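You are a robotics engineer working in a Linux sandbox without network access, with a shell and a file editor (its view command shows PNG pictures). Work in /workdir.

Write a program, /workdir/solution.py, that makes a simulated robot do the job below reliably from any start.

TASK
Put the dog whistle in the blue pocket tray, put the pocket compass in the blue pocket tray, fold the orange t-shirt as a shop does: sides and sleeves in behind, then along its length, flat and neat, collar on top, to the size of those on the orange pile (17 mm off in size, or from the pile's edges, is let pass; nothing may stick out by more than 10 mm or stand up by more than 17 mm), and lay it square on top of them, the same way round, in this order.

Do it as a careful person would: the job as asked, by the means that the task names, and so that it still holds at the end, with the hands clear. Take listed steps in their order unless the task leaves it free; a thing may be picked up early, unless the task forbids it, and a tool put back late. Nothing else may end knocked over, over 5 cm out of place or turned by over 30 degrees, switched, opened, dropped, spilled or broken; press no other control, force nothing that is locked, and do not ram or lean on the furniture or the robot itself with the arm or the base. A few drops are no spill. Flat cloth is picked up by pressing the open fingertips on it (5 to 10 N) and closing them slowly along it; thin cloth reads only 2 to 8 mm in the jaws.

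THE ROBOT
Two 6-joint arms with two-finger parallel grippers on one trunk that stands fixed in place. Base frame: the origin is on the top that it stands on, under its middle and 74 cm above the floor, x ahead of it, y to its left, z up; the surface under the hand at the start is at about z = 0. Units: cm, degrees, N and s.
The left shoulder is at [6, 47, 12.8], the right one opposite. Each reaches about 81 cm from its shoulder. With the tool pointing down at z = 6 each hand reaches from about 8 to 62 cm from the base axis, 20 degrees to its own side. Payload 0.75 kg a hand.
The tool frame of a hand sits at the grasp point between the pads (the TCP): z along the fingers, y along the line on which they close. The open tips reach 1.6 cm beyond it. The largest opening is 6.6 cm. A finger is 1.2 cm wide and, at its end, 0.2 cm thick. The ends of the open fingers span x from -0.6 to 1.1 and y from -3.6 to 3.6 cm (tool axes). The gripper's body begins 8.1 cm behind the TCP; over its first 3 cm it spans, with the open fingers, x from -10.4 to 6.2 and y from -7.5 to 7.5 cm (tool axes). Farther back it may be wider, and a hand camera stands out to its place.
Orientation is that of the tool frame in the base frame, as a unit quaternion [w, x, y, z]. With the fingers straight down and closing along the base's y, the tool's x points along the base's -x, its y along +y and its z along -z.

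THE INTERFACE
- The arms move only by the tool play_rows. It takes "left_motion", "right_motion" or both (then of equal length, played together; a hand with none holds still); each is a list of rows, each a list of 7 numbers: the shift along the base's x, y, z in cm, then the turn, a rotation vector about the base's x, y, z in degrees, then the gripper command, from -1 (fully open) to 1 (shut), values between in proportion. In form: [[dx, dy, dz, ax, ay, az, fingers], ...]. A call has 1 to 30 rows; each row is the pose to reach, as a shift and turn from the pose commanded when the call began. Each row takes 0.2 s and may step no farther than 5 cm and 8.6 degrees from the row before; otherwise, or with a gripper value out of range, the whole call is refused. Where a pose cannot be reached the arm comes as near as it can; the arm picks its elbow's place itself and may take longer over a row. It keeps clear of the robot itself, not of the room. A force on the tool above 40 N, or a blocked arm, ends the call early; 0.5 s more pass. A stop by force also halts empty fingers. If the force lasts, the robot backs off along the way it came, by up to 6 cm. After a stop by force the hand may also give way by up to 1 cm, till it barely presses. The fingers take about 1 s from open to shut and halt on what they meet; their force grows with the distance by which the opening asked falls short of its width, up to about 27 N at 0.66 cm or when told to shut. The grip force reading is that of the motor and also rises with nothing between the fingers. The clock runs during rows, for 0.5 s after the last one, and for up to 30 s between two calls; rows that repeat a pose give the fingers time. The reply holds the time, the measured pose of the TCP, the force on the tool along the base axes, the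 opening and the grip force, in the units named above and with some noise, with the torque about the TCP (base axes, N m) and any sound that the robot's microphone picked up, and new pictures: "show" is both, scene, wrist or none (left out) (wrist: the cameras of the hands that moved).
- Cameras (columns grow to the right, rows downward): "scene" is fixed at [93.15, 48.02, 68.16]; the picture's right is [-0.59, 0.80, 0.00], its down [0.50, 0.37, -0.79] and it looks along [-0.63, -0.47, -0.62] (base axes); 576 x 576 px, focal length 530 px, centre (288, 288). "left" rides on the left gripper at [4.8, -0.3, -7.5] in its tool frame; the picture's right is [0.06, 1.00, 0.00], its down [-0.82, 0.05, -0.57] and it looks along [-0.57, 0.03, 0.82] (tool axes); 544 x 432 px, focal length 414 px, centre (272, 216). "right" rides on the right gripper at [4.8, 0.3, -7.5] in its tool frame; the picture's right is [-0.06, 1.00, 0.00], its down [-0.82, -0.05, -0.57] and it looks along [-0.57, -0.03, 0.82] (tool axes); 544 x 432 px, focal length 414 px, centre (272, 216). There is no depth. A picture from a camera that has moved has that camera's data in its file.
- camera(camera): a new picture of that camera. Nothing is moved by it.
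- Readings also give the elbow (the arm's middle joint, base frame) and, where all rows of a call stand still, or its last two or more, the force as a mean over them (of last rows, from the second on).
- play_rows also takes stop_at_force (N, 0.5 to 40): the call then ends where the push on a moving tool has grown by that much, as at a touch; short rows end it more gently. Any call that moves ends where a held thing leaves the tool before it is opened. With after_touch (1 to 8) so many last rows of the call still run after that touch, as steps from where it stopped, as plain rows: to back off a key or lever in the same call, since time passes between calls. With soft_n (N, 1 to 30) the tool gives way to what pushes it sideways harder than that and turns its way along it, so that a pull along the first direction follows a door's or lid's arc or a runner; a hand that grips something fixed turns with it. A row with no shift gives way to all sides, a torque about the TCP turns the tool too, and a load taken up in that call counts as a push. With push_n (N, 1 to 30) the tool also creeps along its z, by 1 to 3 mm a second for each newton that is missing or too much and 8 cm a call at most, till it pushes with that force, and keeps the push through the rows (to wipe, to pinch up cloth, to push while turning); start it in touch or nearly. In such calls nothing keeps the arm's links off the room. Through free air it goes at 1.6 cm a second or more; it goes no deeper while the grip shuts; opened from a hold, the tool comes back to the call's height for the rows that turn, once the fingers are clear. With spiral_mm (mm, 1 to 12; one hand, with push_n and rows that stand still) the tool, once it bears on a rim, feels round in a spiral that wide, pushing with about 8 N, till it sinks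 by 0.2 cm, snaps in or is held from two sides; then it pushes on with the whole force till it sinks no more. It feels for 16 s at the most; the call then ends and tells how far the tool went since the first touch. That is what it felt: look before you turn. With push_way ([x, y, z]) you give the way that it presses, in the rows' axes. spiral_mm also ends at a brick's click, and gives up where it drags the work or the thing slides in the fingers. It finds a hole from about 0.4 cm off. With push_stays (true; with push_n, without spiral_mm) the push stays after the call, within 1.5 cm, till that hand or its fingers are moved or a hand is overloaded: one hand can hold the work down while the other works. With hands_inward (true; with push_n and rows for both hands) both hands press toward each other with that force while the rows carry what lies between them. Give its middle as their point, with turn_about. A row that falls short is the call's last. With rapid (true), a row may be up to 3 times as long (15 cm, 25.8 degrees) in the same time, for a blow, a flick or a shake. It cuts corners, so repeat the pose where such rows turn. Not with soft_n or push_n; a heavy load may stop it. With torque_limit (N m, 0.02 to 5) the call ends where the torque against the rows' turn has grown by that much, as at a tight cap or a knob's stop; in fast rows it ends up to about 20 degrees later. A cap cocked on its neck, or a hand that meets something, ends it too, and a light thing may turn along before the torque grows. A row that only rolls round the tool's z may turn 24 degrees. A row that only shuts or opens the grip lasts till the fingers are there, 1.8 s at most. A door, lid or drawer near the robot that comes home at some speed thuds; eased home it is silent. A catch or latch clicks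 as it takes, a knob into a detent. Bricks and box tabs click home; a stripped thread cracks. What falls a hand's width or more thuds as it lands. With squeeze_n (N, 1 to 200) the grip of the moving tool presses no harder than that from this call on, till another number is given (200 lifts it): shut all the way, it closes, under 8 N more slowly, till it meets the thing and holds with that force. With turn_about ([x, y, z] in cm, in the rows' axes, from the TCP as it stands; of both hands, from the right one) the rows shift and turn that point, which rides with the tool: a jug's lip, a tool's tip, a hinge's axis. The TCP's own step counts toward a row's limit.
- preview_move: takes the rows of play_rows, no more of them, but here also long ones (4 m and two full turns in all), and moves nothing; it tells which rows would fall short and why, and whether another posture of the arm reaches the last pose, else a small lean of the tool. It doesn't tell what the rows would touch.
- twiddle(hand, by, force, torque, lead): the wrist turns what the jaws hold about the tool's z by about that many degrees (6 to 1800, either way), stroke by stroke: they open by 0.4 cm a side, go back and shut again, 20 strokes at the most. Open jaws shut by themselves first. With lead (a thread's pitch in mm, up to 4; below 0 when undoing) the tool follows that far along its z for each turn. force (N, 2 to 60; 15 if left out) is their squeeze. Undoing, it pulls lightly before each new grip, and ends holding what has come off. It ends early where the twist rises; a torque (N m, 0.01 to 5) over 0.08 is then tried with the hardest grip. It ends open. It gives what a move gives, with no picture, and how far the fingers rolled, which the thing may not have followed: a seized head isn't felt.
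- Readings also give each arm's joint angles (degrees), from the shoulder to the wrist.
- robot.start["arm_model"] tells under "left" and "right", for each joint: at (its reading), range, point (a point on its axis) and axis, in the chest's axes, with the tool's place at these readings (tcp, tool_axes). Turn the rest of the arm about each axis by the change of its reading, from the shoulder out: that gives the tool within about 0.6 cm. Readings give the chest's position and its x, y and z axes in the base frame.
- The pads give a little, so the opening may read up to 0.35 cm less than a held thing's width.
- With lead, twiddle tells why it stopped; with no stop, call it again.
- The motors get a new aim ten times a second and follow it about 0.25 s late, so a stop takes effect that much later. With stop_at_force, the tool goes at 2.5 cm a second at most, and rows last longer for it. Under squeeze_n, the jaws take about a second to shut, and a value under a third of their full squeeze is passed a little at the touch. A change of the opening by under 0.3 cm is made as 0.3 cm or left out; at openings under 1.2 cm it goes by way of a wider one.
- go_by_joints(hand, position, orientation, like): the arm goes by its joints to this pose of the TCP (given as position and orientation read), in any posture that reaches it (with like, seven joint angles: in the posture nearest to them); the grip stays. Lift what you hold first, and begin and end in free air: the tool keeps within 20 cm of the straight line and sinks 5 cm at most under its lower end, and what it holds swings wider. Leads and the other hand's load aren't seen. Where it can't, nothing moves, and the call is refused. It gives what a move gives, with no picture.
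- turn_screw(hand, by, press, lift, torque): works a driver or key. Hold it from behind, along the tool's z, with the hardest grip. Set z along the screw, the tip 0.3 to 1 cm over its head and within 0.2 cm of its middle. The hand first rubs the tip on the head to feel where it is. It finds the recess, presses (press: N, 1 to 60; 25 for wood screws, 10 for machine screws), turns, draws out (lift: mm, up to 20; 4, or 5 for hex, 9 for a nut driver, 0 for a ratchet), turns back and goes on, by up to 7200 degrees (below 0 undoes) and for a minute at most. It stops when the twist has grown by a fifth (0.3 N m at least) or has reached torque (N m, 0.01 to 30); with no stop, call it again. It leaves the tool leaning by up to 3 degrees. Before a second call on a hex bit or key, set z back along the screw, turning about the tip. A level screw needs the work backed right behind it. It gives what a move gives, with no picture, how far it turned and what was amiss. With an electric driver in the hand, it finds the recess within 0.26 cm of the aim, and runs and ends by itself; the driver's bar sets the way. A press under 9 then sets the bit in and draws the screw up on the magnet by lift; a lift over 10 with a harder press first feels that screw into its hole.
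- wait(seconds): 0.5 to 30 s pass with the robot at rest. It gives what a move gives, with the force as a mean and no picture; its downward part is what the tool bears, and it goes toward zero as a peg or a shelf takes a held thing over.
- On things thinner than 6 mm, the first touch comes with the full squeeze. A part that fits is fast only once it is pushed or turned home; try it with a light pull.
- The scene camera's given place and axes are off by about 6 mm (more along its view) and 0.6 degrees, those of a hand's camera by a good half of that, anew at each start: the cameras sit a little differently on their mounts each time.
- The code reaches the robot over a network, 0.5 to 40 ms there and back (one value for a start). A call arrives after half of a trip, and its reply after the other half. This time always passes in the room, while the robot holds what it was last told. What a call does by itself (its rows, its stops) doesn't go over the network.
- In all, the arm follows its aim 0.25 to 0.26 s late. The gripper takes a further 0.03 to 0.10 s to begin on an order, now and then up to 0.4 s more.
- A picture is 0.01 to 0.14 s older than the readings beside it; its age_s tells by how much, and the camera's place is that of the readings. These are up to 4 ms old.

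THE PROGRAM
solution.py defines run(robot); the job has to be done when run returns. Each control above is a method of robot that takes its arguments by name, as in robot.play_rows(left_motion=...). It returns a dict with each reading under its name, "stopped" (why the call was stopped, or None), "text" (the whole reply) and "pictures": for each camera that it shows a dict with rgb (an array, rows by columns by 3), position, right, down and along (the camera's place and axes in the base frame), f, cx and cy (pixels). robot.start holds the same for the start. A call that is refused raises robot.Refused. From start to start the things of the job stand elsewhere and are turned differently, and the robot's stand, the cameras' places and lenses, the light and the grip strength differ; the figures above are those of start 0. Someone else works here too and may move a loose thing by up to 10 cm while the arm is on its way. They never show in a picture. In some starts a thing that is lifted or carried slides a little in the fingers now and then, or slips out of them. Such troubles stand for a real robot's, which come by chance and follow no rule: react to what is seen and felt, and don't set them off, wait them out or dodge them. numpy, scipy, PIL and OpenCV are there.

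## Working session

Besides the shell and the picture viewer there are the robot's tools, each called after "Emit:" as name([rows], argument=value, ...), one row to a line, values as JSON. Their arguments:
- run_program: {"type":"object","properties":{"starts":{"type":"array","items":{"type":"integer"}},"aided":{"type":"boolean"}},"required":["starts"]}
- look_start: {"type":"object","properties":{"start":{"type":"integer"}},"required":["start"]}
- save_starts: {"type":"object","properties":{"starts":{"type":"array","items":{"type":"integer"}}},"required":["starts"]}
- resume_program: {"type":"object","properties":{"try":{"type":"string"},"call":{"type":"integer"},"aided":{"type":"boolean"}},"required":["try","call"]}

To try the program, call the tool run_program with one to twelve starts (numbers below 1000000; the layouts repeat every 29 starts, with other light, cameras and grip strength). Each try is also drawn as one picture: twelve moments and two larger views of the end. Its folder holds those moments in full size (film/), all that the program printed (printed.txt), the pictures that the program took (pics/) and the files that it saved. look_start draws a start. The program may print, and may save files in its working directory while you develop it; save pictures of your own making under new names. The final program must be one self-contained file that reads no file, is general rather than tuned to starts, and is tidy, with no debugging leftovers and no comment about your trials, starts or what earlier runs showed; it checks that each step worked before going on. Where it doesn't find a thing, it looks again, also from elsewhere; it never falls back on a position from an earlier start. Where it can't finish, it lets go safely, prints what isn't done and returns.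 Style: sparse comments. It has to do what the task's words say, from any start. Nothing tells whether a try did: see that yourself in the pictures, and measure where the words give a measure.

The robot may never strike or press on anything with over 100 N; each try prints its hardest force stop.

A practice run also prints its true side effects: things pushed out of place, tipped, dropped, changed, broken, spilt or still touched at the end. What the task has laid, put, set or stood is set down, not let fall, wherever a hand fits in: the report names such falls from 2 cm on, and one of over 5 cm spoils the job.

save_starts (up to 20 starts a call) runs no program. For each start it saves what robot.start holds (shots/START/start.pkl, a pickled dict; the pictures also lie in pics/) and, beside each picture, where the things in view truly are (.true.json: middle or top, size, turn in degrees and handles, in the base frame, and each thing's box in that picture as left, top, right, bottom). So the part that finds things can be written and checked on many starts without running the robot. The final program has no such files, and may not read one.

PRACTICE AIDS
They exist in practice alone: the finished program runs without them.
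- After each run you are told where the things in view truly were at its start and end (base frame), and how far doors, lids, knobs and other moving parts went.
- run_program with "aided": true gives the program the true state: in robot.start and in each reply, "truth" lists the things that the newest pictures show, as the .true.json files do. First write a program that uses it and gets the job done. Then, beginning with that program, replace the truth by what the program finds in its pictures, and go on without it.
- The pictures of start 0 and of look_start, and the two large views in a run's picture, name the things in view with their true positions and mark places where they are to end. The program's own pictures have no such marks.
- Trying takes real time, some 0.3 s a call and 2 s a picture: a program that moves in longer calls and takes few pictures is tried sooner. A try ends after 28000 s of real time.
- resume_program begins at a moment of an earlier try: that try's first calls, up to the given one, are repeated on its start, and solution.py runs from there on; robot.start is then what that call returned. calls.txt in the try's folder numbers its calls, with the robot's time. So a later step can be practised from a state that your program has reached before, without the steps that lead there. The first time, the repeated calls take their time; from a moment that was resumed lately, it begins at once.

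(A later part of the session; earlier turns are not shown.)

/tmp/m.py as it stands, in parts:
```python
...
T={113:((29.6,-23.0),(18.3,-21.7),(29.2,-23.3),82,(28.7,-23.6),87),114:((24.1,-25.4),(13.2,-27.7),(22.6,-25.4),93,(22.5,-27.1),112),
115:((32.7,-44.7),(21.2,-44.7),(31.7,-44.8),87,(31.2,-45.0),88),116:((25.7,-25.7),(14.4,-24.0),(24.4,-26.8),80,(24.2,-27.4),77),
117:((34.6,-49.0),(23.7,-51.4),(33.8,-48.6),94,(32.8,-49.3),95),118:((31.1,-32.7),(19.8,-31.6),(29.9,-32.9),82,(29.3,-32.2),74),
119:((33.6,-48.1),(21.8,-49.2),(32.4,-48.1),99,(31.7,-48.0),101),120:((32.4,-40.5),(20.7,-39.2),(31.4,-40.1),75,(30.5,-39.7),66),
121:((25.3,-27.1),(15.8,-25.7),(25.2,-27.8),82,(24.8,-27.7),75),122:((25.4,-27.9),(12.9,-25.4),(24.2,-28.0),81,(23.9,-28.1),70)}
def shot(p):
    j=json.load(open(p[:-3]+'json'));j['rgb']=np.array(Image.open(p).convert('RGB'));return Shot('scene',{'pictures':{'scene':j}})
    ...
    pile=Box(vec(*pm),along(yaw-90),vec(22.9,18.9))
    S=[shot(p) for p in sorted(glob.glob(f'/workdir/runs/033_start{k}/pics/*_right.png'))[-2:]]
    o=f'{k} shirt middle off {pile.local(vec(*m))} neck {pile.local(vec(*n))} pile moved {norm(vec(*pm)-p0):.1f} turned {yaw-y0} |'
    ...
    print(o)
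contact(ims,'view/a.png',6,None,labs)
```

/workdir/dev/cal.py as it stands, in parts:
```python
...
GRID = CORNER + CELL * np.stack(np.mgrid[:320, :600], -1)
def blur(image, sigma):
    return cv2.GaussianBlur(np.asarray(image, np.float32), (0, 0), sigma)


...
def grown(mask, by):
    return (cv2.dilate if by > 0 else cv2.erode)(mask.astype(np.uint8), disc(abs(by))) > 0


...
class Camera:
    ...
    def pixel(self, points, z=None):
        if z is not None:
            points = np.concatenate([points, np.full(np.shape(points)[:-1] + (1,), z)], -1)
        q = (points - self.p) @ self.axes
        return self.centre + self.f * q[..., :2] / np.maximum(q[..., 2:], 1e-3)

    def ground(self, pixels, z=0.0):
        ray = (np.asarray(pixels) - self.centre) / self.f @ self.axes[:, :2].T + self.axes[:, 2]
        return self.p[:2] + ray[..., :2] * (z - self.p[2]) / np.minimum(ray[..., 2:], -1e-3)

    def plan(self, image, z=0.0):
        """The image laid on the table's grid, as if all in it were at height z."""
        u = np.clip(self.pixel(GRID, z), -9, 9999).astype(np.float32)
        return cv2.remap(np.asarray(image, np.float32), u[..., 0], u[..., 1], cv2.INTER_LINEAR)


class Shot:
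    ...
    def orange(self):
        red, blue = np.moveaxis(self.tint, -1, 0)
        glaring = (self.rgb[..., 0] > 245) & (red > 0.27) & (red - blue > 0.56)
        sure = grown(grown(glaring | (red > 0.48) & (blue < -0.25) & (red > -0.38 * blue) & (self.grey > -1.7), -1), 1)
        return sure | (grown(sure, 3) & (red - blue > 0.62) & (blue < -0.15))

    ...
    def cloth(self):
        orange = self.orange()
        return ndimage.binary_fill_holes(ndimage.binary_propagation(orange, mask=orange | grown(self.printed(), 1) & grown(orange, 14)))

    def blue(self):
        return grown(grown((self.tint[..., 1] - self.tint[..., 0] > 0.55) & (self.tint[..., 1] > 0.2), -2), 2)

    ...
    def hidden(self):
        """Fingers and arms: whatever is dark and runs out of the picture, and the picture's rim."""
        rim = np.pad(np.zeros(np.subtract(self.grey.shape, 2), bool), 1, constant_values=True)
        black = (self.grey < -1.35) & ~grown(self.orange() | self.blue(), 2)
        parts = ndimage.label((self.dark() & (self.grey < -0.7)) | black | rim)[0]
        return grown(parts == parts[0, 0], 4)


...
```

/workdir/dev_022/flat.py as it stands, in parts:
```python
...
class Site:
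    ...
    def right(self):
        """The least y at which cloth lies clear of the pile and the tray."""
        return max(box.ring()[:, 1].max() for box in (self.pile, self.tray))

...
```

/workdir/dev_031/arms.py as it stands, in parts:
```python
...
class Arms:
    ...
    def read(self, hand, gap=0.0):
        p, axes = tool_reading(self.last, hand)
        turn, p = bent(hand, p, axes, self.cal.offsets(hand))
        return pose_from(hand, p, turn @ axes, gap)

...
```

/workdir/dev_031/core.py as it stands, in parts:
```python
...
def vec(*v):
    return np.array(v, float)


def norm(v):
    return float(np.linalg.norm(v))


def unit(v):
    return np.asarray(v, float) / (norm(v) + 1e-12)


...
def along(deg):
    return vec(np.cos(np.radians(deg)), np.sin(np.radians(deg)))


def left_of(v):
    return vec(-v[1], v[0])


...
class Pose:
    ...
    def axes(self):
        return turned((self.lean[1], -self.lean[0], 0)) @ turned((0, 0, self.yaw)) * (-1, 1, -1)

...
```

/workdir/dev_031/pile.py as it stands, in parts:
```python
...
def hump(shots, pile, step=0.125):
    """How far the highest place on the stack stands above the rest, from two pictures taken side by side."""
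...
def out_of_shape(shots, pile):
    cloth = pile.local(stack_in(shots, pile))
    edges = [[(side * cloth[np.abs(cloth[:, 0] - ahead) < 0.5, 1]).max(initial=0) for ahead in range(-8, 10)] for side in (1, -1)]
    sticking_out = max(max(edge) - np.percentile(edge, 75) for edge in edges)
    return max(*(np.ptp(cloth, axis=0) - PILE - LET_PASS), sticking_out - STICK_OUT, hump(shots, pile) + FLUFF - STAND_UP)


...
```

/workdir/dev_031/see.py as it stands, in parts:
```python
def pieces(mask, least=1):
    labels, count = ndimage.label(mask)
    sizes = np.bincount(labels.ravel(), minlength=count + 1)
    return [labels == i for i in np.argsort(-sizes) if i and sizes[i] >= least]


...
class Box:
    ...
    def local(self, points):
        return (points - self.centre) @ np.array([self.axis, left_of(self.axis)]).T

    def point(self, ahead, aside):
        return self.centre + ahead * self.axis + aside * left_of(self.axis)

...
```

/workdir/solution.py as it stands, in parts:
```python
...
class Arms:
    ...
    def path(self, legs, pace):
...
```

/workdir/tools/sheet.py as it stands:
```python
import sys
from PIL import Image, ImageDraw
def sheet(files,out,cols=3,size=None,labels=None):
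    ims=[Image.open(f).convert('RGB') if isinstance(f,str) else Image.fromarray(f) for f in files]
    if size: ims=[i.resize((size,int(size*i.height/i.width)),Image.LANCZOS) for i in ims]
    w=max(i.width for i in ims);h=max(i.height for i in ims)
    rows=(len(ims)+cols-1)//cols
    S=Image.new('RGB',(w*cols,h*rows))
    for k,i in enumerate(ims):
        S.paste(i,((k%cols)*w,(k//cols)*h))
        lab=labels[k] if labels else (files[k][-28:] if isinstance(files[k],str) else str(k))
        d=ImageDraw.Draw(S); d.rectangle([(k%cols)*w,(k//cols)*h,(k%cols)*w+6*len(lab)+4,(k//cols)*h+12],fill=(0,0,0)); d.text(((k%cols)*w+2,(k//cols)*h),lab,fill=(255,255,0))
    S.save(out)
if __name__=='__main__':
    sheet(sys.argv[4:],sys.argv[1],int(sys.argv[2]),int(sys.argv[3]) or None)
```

```bash
cd /workdir; export OMP_NUM_THREADS=1; cat > /tmp/m2.py <<'E'
exec(open('/tmp/m.py').read().split('ims=[]')[0])
from scipy.spatial.transform import Rotation as Rot
TR={113:((51.6,-28.4),99),114:((47.3,-33.3),95),115:((52.1,-44.9),84),116:((51.0,-25.0),71),117:((54.4,-47.4),94),118:((52.4,-31.8),72),119:((53.5,-45.0),96),120:((52.1,-33.8),87),121:((50.8,-23.2),56),122:((44.8,-23.2),100)}
ims=[];labs=[]
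for k,(m,n,pm,yaw,p0,y0) in T.items():
    pile=Box(vec(*pm),along(yaw-90),vec(22.9,18.9));tray=Box(vec(*TR[k][0]),along(TR[k][1]),vec(15,10))
    S=[shot(p) for p in sorted(glob.glob(f'/workdir/runs/033_start{k}/pics/*_right.png'))[-2:]]
    corners=np.array([(*tray.point(a*7.5,b*5),z) for a in(1,-1) for b in(1,-1) for z in(0,2.8)]);fixed=[]
    for s in S:
        B=ndimage.binary_fill_holes(max(pieces(s.blue(),300),key=np.sum,default=np.zeros_like(s.blue())));hid=grown(s.hidden(),2)
        E=np.argwhere(B&~grown(B,-1)&~hid)[:,::-1].astype(float)[::2]
        def cam(x): return replace(s.given,p=s.given.p+x[3:],axes=Rot.from_rotvec(np.radians(x[:3])).as_matrix()@s.given.axes)
        def res(x):
            H=cv2.convexHull(cam(x).pixel(corners).astype(np.float32))[:,0].astype(float);D=np.roll(H,-1,0)-H;N=np.c_[D[:,1],-D[:,0]]/np.linalg.norm(D,axis=1)[:,None]
            N*=np.sign(((H-H.mean(0))*N).sum(1))[:,None]
            return np.r_[(((E[:,None]-H)*N).sum(-1).max(1)+.5)/3,x[:3]/3,x[3:]/.4]
        r=min((optimize.least_squares(res,np.r_[a,b,0,0,0,0.],loss='soft_l1',f_scale=.5) for a in(-3,0,3) for b in(-3,0,3)),key=lambda r:r.cost);s.cam=cam(r.x)
        cells=max(pieces(s.cam.plan(s.cloth()&~s.hidden(),5.0)>.5,2000),key=np.sum);L=pile.local(GRID[cells])
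        print(k,'n',len(E),'rot',r.x[:3],'beyond pile: fold %.1f collar %.1f left %.1f right %.1f'%(L[:,0].max()-11.45,-L[:,0].min()-11.45,L[:,1].max()-9.45,-L[:,1].min()-9.45))
        a,w=np.mgrid[15:-15:-.1,14:-14:-.1];G=pile.centre+a[...,None]*pile.axis+w[...,None]*left_of(pile.axis)
        im=cv2.remap(s.rgb,np.float32(s.cam.pixel(G,5.0)),None,cv2.INTER_CUBIC)
        cv2.rectangle(im,(140-94,150-114),(140+94,150+114),(0,0,255));cv2.rectangle(im,(140-111,150-131),(140+111,150+131),(0,160,0))
        q=pile.local(vec(*n));cv2.circle(im,(int(140-10*q[1]),int(150-10*q[0])),3,(255,255,255),-1)
        ims.append(im);labs.append(f'{k} n={len(E)}')
    print('   hump %.1f'%hump(S,pile))
contact(ims,'view/a.png',6,None,labs)
E
python3 /tmp/m2.py
```

```text
113 n 105 rot [0.1 1.8 0. ] beyond pile: fold -0.2 collar 0.7 left 0.9 right 0.2
113 n 227 rot [3.6 1.8 0. ] beyond pile: fold -0.5 collar 1.0 left 3.2 right -1.9
   hump 0.0
114 n 57 rot [-0. -0.  0.] beyond pile: fold -0.7 collar 0.2 left 1.1 right 0.4
114 n 161 rot [-0. -0.  0.] beyond pile: fold -0.1 collar -0.6 left 1.5 right -0.2
   hump 1.9
115 n 345 rot [-2.3  0.   0.3] beyond pile: fold 0.6 collar -0.8 left -0.0 right 0.8
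115 n 202 rot [-1.4  1.2  0. ] beyond pile: fold -0.1 collar 0.0 left 0.5 right 0.5
   hump 1.2
116 n 83 rot [3. 0. 0.] beyond pile: fold 1.1 collar 0.1 left 4.8 right -4.1
116 n 141 rot [2.8 3.2 0. ] beyond pile: fold -0.6 collar 2.2 left 4.3 right -1.9
   hump 0.0
117 n 302 rot [-0.   1.5  0. ] beyond pile: fold -0.2 collar -0.1 left -0.5 right 0.4
117 n 229 rot [0.  2.2 0. ] beyond pile: fold -0.9 collar 0.5 left -1.6 right 2.2
   hump 1.8
118 n 145 rot [ 0. -3.  0.] beyond pile: fold 0.8 collar -1.2 left 0.8 right -0.1
118 n 115 rot [-0.5 -1.7  0. ] beyond pile: fold -0.1 collar -0.4 left 0.9 right -0.2
   hump 0.0
119 n 241 rot [1.  0.6 0. ] beyond pile: fold 0.3 collar 0.2 left -1.2 right 0.9
119 n 70 rot [ 1.6 -0.5  0. ] beyond pile: fold 0.4 collar -0.1 left -0.7 right 1.3
   hump 0.6
120 n 135 rot [ 1.8 -0.  -0. ] beyond pile: fold 0.1 collar 0.0 left -1.0 right 0.5
120 n 162 rot [ 1.3 -0.1 -0. ] beyond pile: fold -0.3 collar 0.5 left -1.2 right 0.5
   hump 1.0
121 n 168 rot [3. 0. 0.] beyond pile: fold 0.1 collar -0.5 left 0.9 right -0.0
121 n 101 rot [4.1 0.9 0. ] beyond pile: fold -1.4 collar 1.1 left 1.7 right -0.3
   hump 0.0
122 n 107 rot [-0.6 -1.1  0. ] beyond pile: fold 0.1 collar 0.9 left -1.0 right 1.3
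122 n 108 rot [-0.6  0.  -0. ] beyond pile: fold -4.3 collar 5.3 left -0.8 right 1.2
   hump 0.0
```

View /workdir/view/a.png

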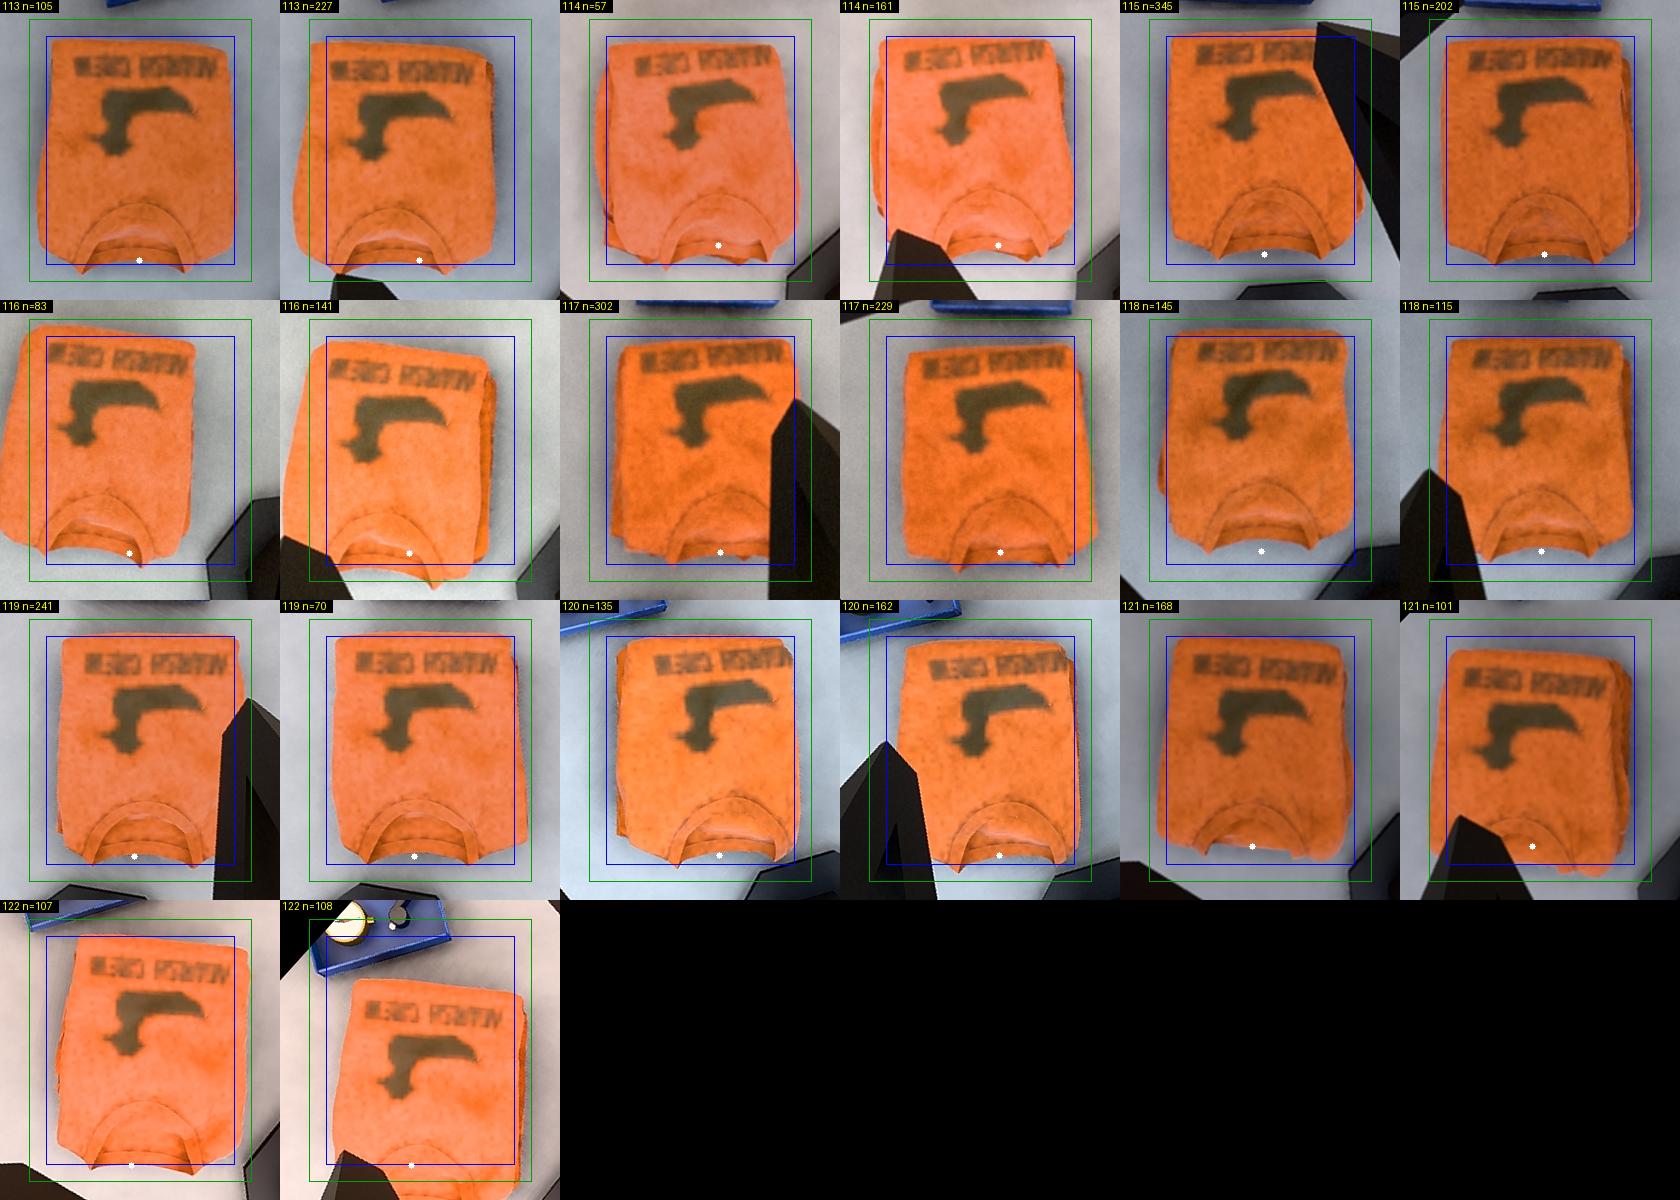

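```bash
cd /workdir; export OMP_NUM_THREADS=1; cat > /tmp/m3.py <<'E'
exec(open('/tmp/m2.py').read().split('ims=[];labs=[]\nfor')[0])
ims=[];labs=[];HM=[]
for k,(m,n,pm,yaw,p0,y0) in T.items():
    pile=Box(vec(*pm),along(yaw-90),vec(22.9,18.9));tray=Box(vec(*TR[k][0]),along(TR[k][1]),vec(15,10))
    S=[shot(p) for p in sorted(glob.glob(f'/workdir/runs/033_start{k}/pics/*_right.png'))[-2:]]
    corners=np.array([(*tray.point(a*7.5,b*5),z) for a in(1,-1) for b in(1,-1) for z in(0,2.8)]);Es=[]
    for s in S:
        B=ndimage.binary_fill_holes(max(pieces(s.blue(),300),key=np.sum))
        hid=grown(s.hidden()|s.orange(),3);hull=np.zeros(B.shape,np.uint8);cv2.fillConvexPoly(hull,cv2.convexHull(np.argwhere(B)[:,::-1].astype(np.int32)),1)
        Es.append(np.argwhere(B&~grown(B,-1)&~hid&~grown(hull>0,-3))[:,::-1].astype(float)[::2])
    def cam(i,x): return replace(S[i].given,p=S[i].given.p+x[3:],axes=S[i].given.axes@Rot.from_rotvec(np.radians(x[:3])).as_matrix())
    def edge(c,E):
        P=c.pixel(corners);H=P[cv2.convexHull(P.astype(np.float32),returnPoints=False)[:,0]];D=np.roll(H,-1,0)-H;N=np.c_[D[:,1],-D[:,0]]/np.linalg.norm(D,axis=1)[:,None]
        N*=np.sign(((H-H.mean(0))*N).sum(1))[:,None]
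        return (((E[:,None]-H)*N).sum(-1).max(1)+.5)/2
    def matches(cams,z,mask):
        G=pile.centre+np.stack(np.mgrid[-30:30:.125,-30:30:.125],-1);U=[np.float32(c.pixel(G,z)) for c in cams];I=[];M=[]
        for s,u in zip(S,U):
            g=np.log(s.rgb.mean(-1)+4);I.append(cv2.remap(blur(g,1.2)-blur(g,7),u,None,cv2.INTER_LINEAR));M.append(cv2.remap(np.float32(mask(s)),u,None,cv2.INTER_LINEAR)>.9)
        out=[];r,w=20,26
        for i in range(50,430,20):
            for j in range(50,430,20):
                if M[0][i-r:i+r,j-r:j+r].all() and M[1][i-r:i+r,j-r:j+r].all():
                    c=cv2.matchTemplate(I[1][i-r-w:i+r+w,j-r-w:j+r+w],I[0][i-r:i+r,j-r:j+r],cv2.TM_CCOEFF_NORMED);a,b=np.unravel_index(c.argmax(),c.shape)
                    if c.max()>.7: out.append((U[0][i,j],U[1][i+a-w,j+b-w]))
        return np.array(out,float).reshape(-1,2,2)
    x=np.zeros(12);Mt=Mc=np.zeros((0,2,2))
    def res(x):
        C=[cam(0,x[:6]),cam(1,x[6:])]
        base=unit(C[1].p[:2]-C[0].p[:2])
        return np.r_[edge(C[0],Es[0]),edge(C[1],Es[1]),(C[0].ground(Mt[:,0])-C[1].ground(Mt[:,1])).ravel()/.12,(C[0].ground(Mc[:,0],6.5)-C[1].ground(Mc[:,1],6.5))@left_of(base)/.1,x[[0,1,2,6,7,8]]/4,(x[:3]-x[6:9])/1.5,x[[3,4,5,9,10,11]]/.4]
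    for it in range(3):
        x=optimize.least_squares(res,x,loss='soft_l1',f_scale=.7).x;C=[cam(0,x[:6]),cam(1,x[6:])]
        Mt=matches(C,0,lambda s:~grown(s.hidden()|s.cloth()|s.blue(),5));Mc=matches(C,6.3,lambda s:s.cloth()&~s.hidden())
    for s,c in zip(S,C):
        s.cam=c
        cells=max(pieces(s.cam.plan(s.cloth()&~s.hidden(),5.0)>.5,2000),key=np.sum);L=pile.local(GRID[cells])
        print(k,'beyond pile: fold %.1f collar %.1f left %.1f right %.1f'%(L[:,0].max()-11.45,-L[:,0].min()-11.45,L[:,1].max()-9.45,-L[:,1].min()-9.45),'size',np.ptp(L,axis=0))
        a,w=np.mgrid[15:-15:-.1,14:-14:-.1];G=pile.centre+a[...,None]*pile.axis+w[...,None]*left_of(pile.axis)
        im=cv2.remap(s.rgb,np.float32(s.cam.pixel(G,5.0)),None,cv2.INTER_CUBIC)
        cv2.rectangle(im,(140-94,150-114),(140+94,150+114),(0,0,255));cv2.rectangle(im,(140-111,150-131),(140+111,150+131),(0,160,0))
        q=pile.local(vec(*n));cv2.circle(im,(int(140-10*q[1]),int(150-10*q[0])),3,(255,255,255),-1)
        ims.append(im);labs.append(f'{k}')
    print('   matches',len(Mt),len(Mc),'rot',x[:3],x[6:9],'hump %.1f'%hump(S,pile),'out_of_shape %.2f'%out_of_shape(S,pile))
contact(ims,'view/a.png',6,None,labs)
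E
python3 /tmp/m3.py
```

```text
113 beyond pile: fold -0.5 collar 1.2 left 0.8 right 0.5 size [23.5 20.2]
113 beyond pile: fold -0.6 collar 1.2 left 1.0 right 0.4 size [23.5 20.3]
   matches 23 30 rot [-0.3 -2.5 -2.5] [ 0.7 -1.9 -3.2] hump 0.5 out_of_shape -0.42
114 beyond pile: fold 0.2 collar -0.2 left 0.9 right 1.0 size [22.9 20.8]
114 beyond pile: fold 0.2 collar -0.3 left 0.9 right 0.7 size [22.8 20.6]
   matches 43 32 rot [-0.4  0.9 -0. ] [-0.6  1.   0. ] hump 1.0 out_of_shape 0.00
115 beyond pile: fold 0.0 collar 0.2 left 0.3 right 0.8 size [23.2 20. ]
115 beyond pile: fold 0.0 collar 0.3 left 0.5 right 0.7 size [23.2 20.1]
   matches 20 27 rot [-0.4  1.8  0.8] [-0.4  2.2  1. ] hump 0.7 out_of_shape -0.65
116 beyond pile: fold 0.3 collar 0.7 left 1.4 right -0.6 size [23.8 19.8]
116 beyond pile: fold 0.3 collar 0.7 left 1.6 right -0.2 size [23.9 20.4]
   matches 8 30 rot [-0.7 -1.6 -3.4] [-1.2 -1.3 -3.4] hump 0.9 out_of_shape -0.45
117 beyond pile: fold -0.1 collar 0.4 left -0.2 right -0.1 size [23.3 18.6]
117 beyond pile: fold -0.1 collar 0.4 left -0.3 right 1.5 size [23.3 20.1]
   matches 3 21 rot [-1.8 -0.2 -1.4] [-1.9  0.3 -1.4] hump 0.6 out_of_shape -0.40
118 beyond pile: fold -0.1 collar 0.3 left 0.9 right 0.4 size [23.1 20.1]
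118 beyond pile: fold -0.1 collar 0.3 left 1.1 right 0.2 size [23.1 20.1]
   matches 11 27 rot [ 1.4  1.3 -0.6] [ 0.9  1.4 -0.6] hump 0.9 out_of_shape -0.45
119 beyond pile: fold 0.2 collar 0.8 left -0.3 right 0.3 size [23.9 18.9]
119 beyond pile: fold 0.1 collar 0.8 left 0.0 right 1.0 size [23.8 20. ]
   matches 27 27 rot [-1.7 -1.5 -0.3] [-1.3 -1.6 -0.3] hump 0.6 out_of_shape -0.64
120 beyond pile: fold -0.0 collar 0.7 left -0.5 right 0.4 size [23.5 18.8]
120 beyond pile: fold -0.0 collar 0.9 left -0.5 right 0.3 size [23.8 18.6]
   matches 36 25 rot [ 1.6 -1.7  1.5] [ 1.3 -1.5  1.4] hump 0.9 out_of_shape -0.45
121 beyond pile: fold -0.6 collar -0.0 left 1.0 right -0.0 size [22.3 19.9]
121 beyond pile: fold -0.6 collar -0.2 left 1.0 right 0.0 size [22.1 19.9]
   matches 37 24 rot [ 3.2 -2.  -2.9] [ 2.8 -2.2 -3.1] hump 0.7 out_of_shape -0.62
122 beyond pile: fold 0.3 collar 0.2 left -0.0 right 0.1 size [23.4 18.9]
122 beyond pile: fold 0.4 collar 0.2 left -0.1 right 0.3 size [23.5 19.1]
   matches 34 25 rot [ 1.3  1.3 -3.3] [ 1.3  1.5 -3.3] hump 0.7 out_of_shape -0.64
```

View /workdir/view/a.png

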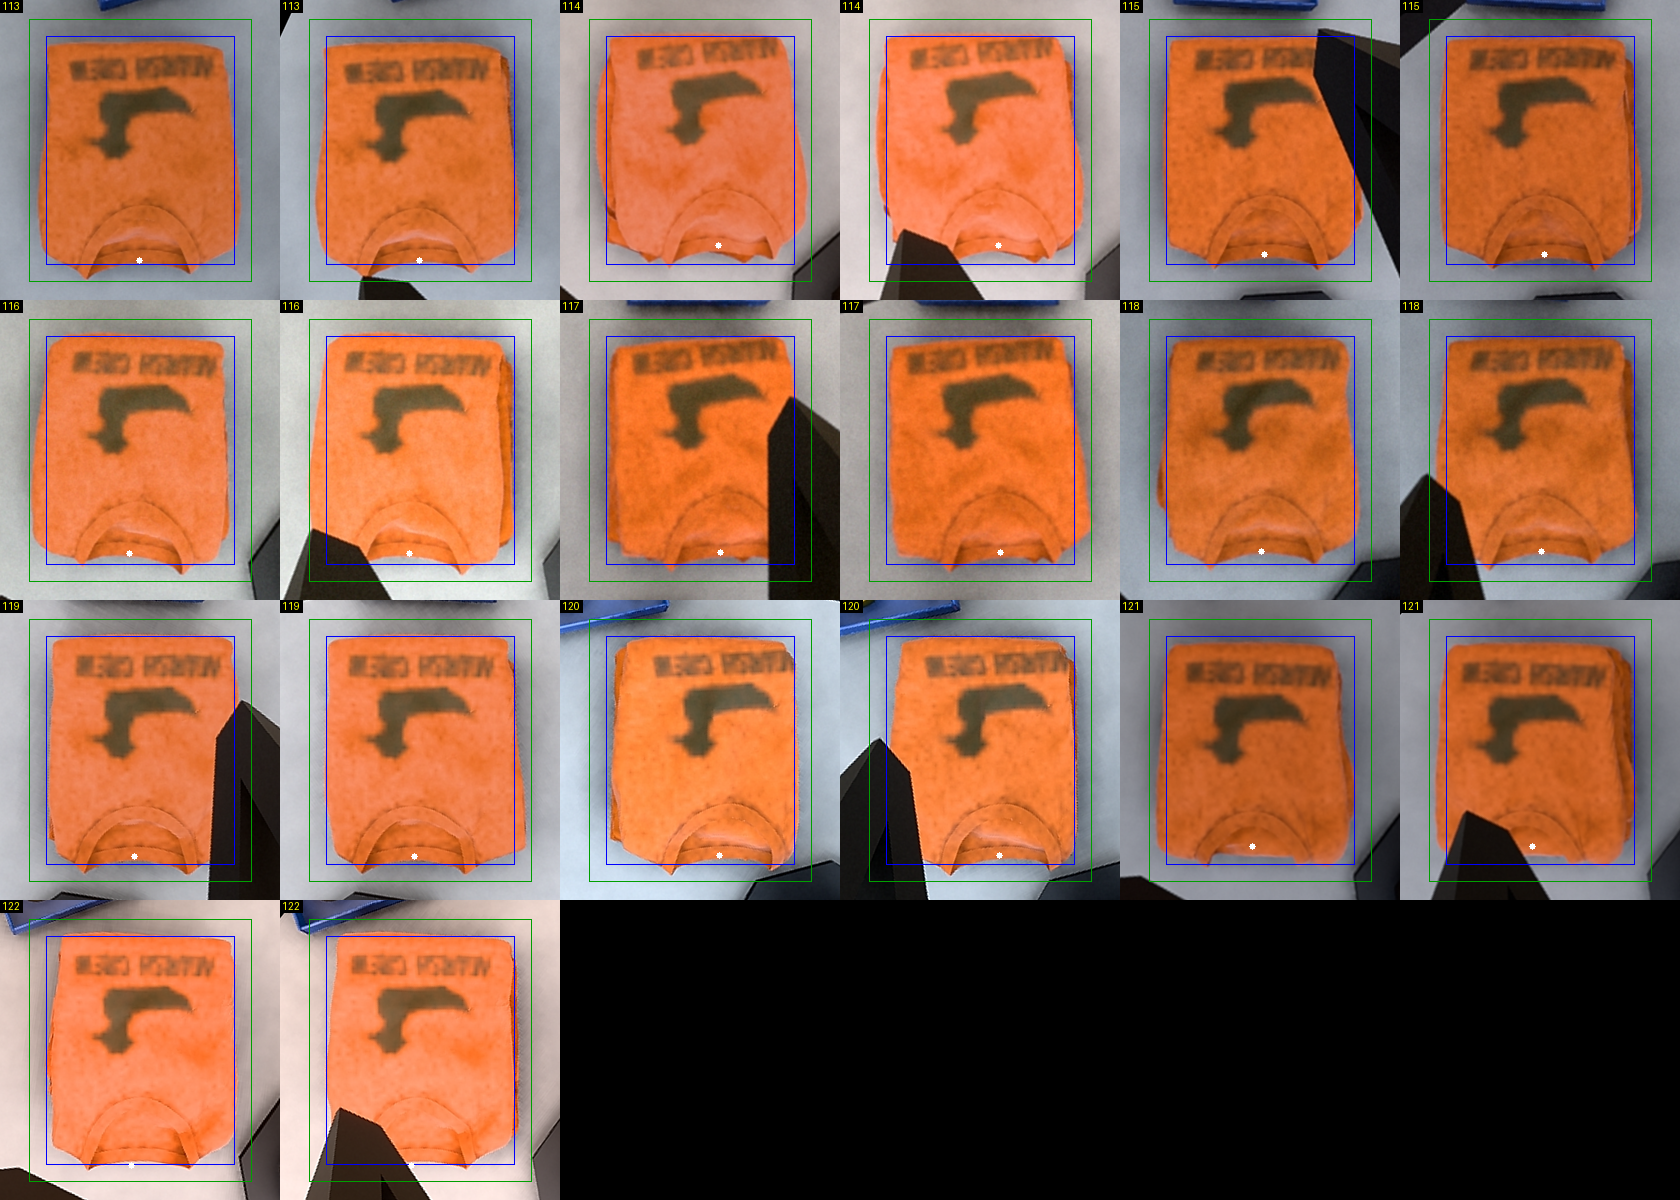

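```bash
cd /workdir; export OMP_NUM_THREADS=1; cat > /tmp/f.py <<'E'
import sys,glob,os,numpy as np
sys.path.insert(0,'/workdir/tools')
from sheet import sheet
from PIL import Image
for k in range(113,123):
    P=sorted(glob.glob(f'/workdir/runs/033_start{k}/pics/*.png'));print(k,len(P),' '.join(os.path.basename(p)[:5] for p in P[:62]))
for k,out in ((120,'a'),(121,'b'),(116,'c')):
    P=[p for p in sorted(glob.glob(f'/workdir/runs/033_start{k}/pics/*.png')) if 'scene' not in p]
    P=P[:70] if k==120 else [p for p in P if 110<int(os.path.basename(p)[:3])][:70]
    sheet([np.array(Image.open(p).convert('RGB').resize((170,135))) for p in P],f'view/{out}.png',10,None,[os.path.basename(p)[:5] for p in P])
E
python3 /tmp/f.py; cmp solution.py runs/033_start122/solution.py && echo "final file is the one tried"; grep -n "#" solution.py; grep -n "print(" solution.py; grep -niE "truth|trial|start [0-9]|open\(|pickle|earlier run" solution.py
```

```text
113 43 000_l 000_r 000_s 003_l 004_r 008_l 009_r 012_l 013_r 017_l 018_r 019_s 022_l 027_r 033_r 037_r 040_r 056_r 060_r 077_r 081_l 090_r 100_l 104_r 114_l 117_r 128_l 131_l 143_l 146_r 149_l 159_l 162_r 165_l 176_l 179_r 183_r 190_r 204_r 207_r 214_r 222_r 225_r
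114 43 000_l 000_r 000_s 003_l 004_r 008_l 009_r 012_l 013_r 017_l 018_r 019_s 022_l 027_r 033_r 037_r 040_r 057_r 061_r 076_r 080_l 089_r 099_l 103_r 113_l 116_r 126_l 129_l 141_l 144_r 147_l 156_l 160_r 163_l 173_l 177_r 181_r 188_r 199_r 202_r 210_r 218_r 221_r
115 44 000_l 000_r 000_s 003_l 004_r 008_l 009_r 012_l 013_r 017_l 018_r 019_s 022_l 027_r 033_r 037_r 040_r 054_r 058_r 074_r 078_l 081_r 090_r 100_l 104_r 115_l 118_r 128_l 131_r 143_l 146_r 149_l 160_l 163_r 166_l 176_l 180_r 184_r 192_r 206_r 209_r 218_r 226_r 229_r
116 83 000_l 000_r 000_s 003_l 004_r 008_l 009_r 012_l 013_r 017_l 018_r 019_s 022_l 027_r 033_r 037_r 040_r 056_r 059_r 076_r 080_l 083_l 092_r 102_l 106_r 109_l 119_l 122_l 134_l 137_r 141_l 152_l 155_r 159_l 169_l 172_r 177_r 183_r 198_r 201_r 209_r 217_r 220_r 228_r 231_l 243_r 250_r 253_l 261_r 270_l 273_l 281_r 292_l 295_r 303_r 312_l 316_l 324_l 327_l 337_l 340_l 348_r
117 44 000_l 000_r 000_s 003_l 004_r 008_l 009_r 012_l 013_r 017_l 018_r 019_s 022_l 027_r 033_r 037_r 040_r 054_r 058_r 076_r 080_l 083_r 092_r 103_l 107_r 117_l 120_r 131_l 134_r 145_l 148_r 151_l 163_l 166_r 169_l 179_l 183_r 187_r 196_r 209_r 212_r 221_r 229_r 232_r
118 43 000_l 000_r 000_s 003_l 004_r 008_l 009_r 012_l 013_r 017_l 018_r 019_s 022_l 027_r 033_r 037_r 040_r 054_r 057_r 072_r 076_l 079_l 088_r 098_l 102_r 112_l 115_r 126_l 129_r 140_l 143_r 153_l 157_r 160_l 171_l 174_r 179_r 185_r 200_r 203_r 211_r 219_r 222_r
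119 45 000_l 000_r 000_s 003_l 004_r 008_l 009_r 012_l 013_r 017_l 018_r 019_s 022_l 027_r 033_r 037_r 040_r 054_r 057_r 070_r 073_r 087_r 090_l 094_r 104_r 115_l 119_r 128_l 132_r 141_l 145_r 154_l 157_r 161_l 171_l 174_r 184_l 188_r 192_r 200_r 213_r 216_r 225_r 233_r 236_r
120 46 000_l 000_r 000_s 003_l 004_r 008_l 009_r 012_l 013_r 017_l 018_r 019_s 022_l 027_r 033_r 037_r 040_r 056_r 059_r 063_r 079_r 082_r 099_r 102_l 112_r 122_l 126_r 135_l 139_r 149_l 153_r 165_l 168_r 172_l 183_l 186_r 189_l 201_l 204_r 208_r 216_r 230_r 233_r 242_r 250_r 253_r
121 82 000_l 000_r 000_s 003_l 004_r 008_l 009_r 012_l 013_r 017_l 018_r 019_s 022_l 027_r 033_r 037_r 040_r 055_r 058_r 074_r 078_l 087_r 099_l 103_r 114_l 117_r 128_l 132_r 144_l 147_r 151_l 160_l 163_r 167_l 177_l 180_r 184_r 191_r 206_r 209_r 212_l 223_r 230_r 233_l 241_r 253_r 262_l 265_r 274_l 277_r 286_l 289_r 298_l 301_l 310_r 318_l 321_r 329_r 338_l 341_r 350_l 354_r
122 44 000_l 000_r 000_s 003_l 004_r 008_l 009_r 012_l 013_r 017_l 018_r 019_s 022_l 027_r 033_r 037_r 040_r 063_r 066_r 086_r 090_l 093_l 102_r 112_l 116_r 126_l 130_r 140_l 143_l 155_l 158_r 161_l 172_l 175_r 178_l 187_l 191_r 195_r 202_r 214_r 217_r 225_r 233_r 236_r
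final file is the one tried
841:# Half the flat shirt as (across, down from the collar's tips), from the neck round to the middle of the hem.
1420:# The strip's width at the chest and at the hem, which opens a little when the shirt is lifted.
1424:# Sliding the pile home draws the upper half of the shirt on it this far to the right.
1637:# A freshly folded shirt is this much thicker than those of the pile.
536:def footprint(shot, mask, height):
588:            cells = footprint(shot, piece if kind == "whistle" else filled(piece), height)
1931:        print(f"Stopped: {trouble}.")
1935:        print(f"The hands could not be parked: {trouble}.")
1937:        print(f"Not done: {'; '.join(todo)}.")
```

View /workdir/view/a.png

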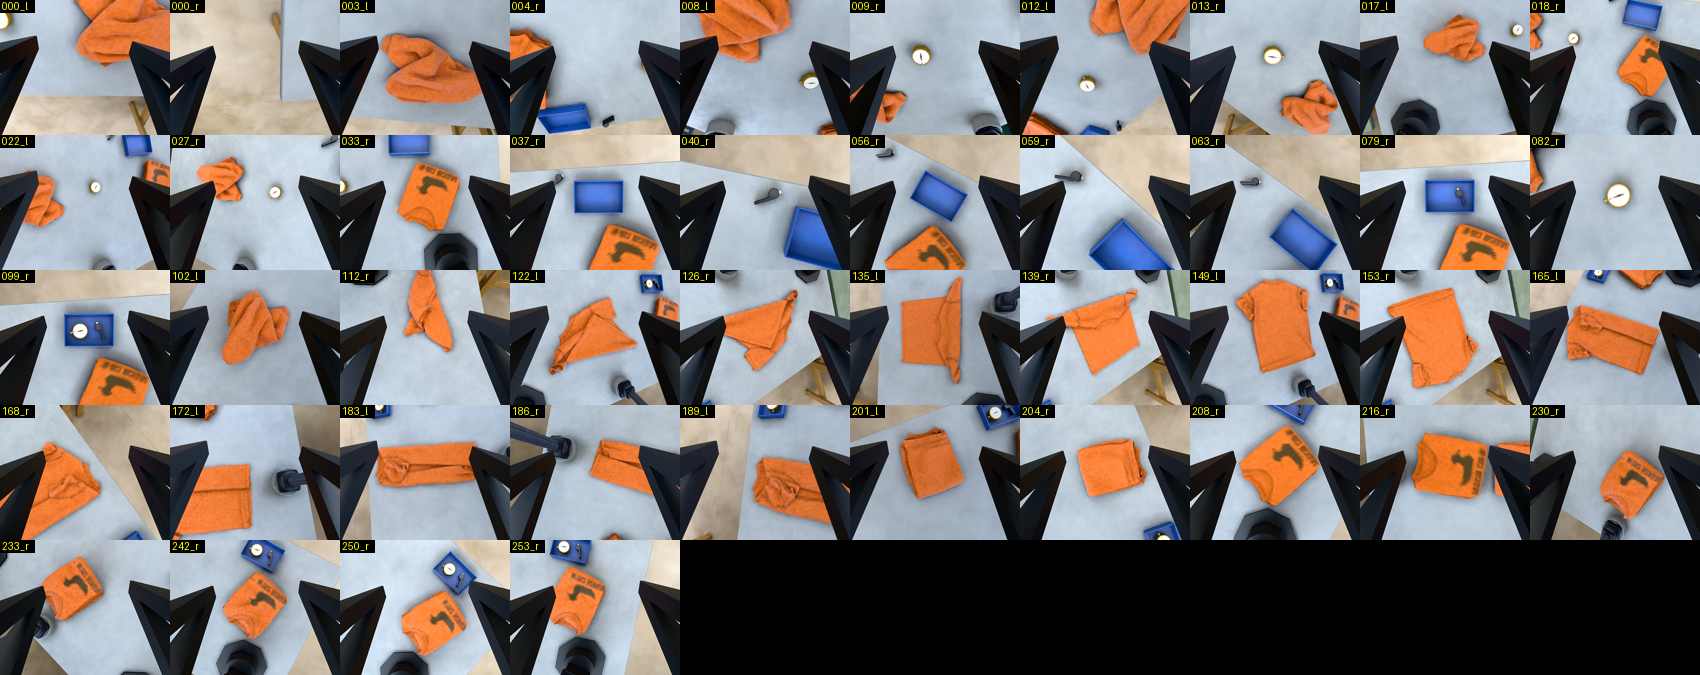

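View /workdir/view/b.png

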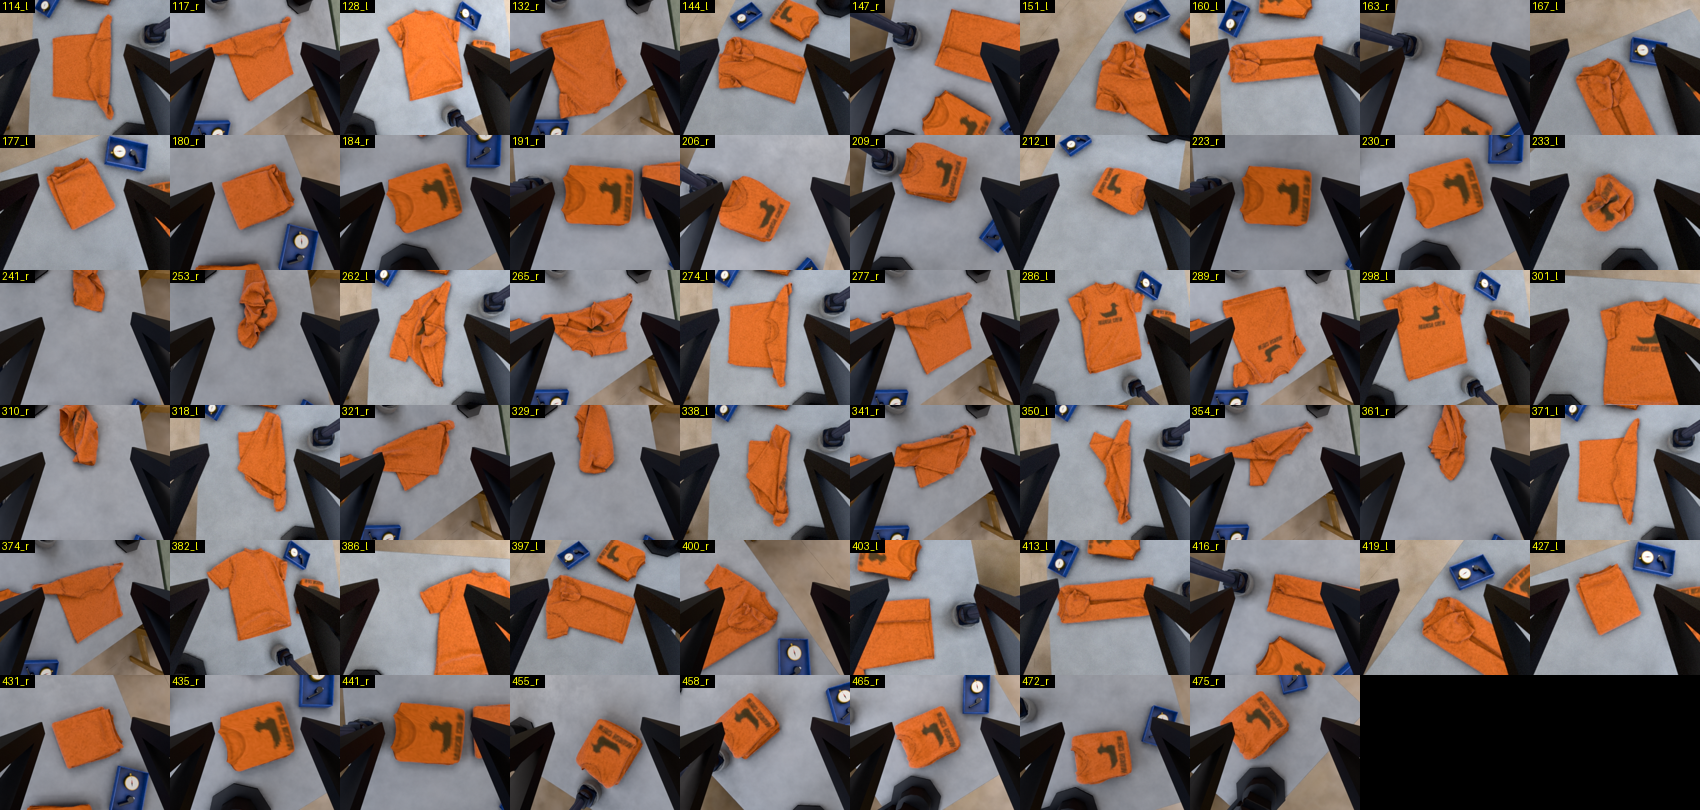

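View /workdir/view/c.png

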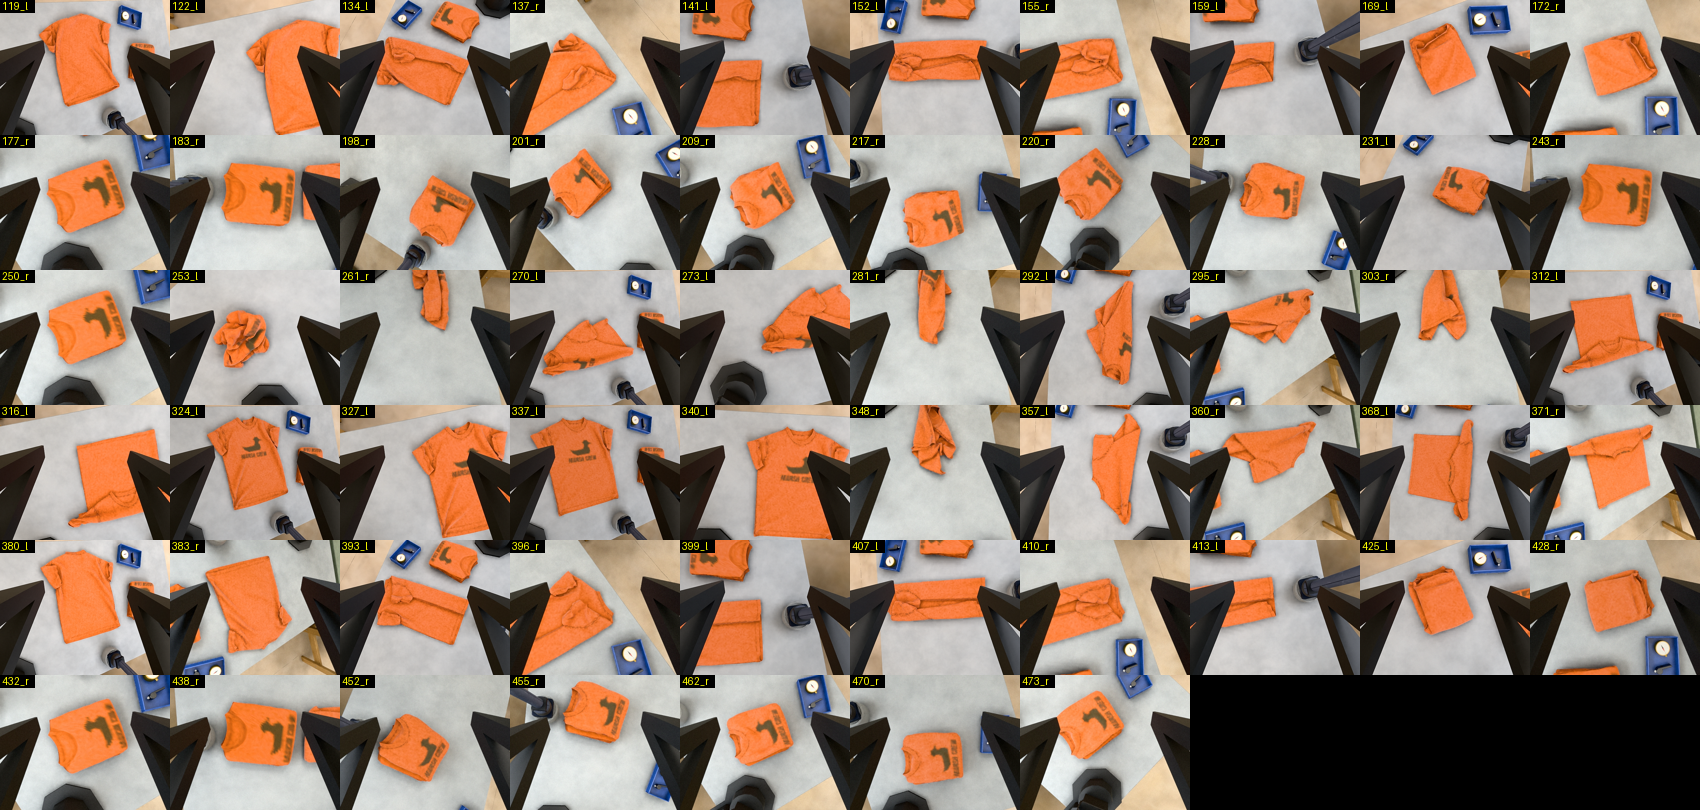

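```bash
cd /workdir; cat > /tmp/g.py <<'E'
import sys,glob,os,numpy as np
sys.path.insert(0,'/workdir/tools')
from sheet import sheet
from PIL import Image
P=[p for k in (119,122) for p in [p for p in sorted(glob.glob(f'/workdir/runs/033_start{k}/pics/*right.png')) if 36<int(os.path.basename(p)[:3])][:7]]
sheet([np.array(Image.open(p).convert('RGB').resize((240,190))) for p in P],'view/a.png',7,None,[p.split('start')[1][:3]+' '+os.path.basename(p)[:5] for p in P])
E
python3 /tmp/g.py
```

```text
(no output)
```

View /workdir/view/a.png

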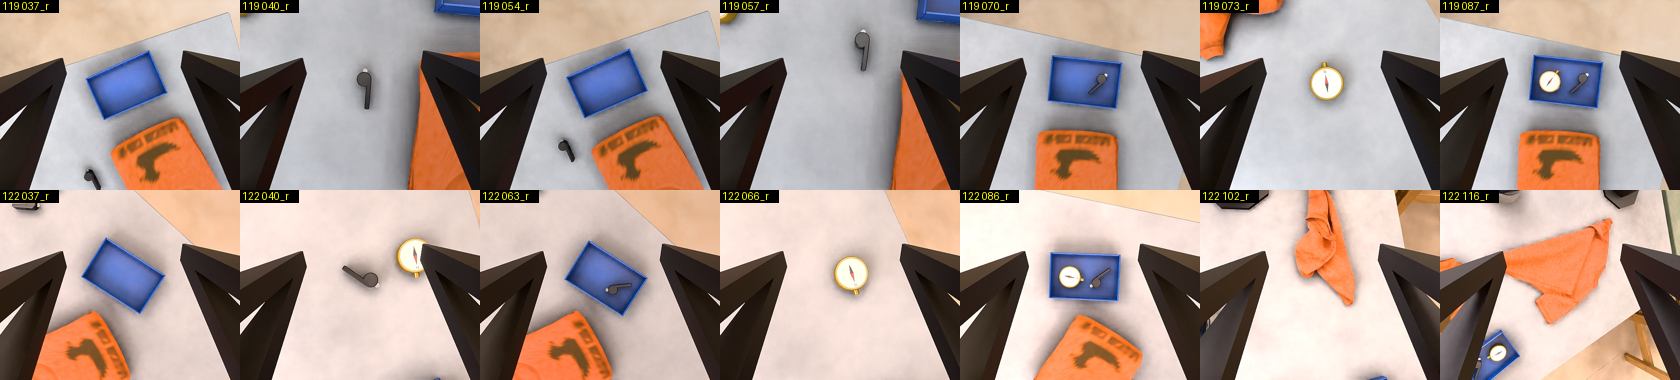

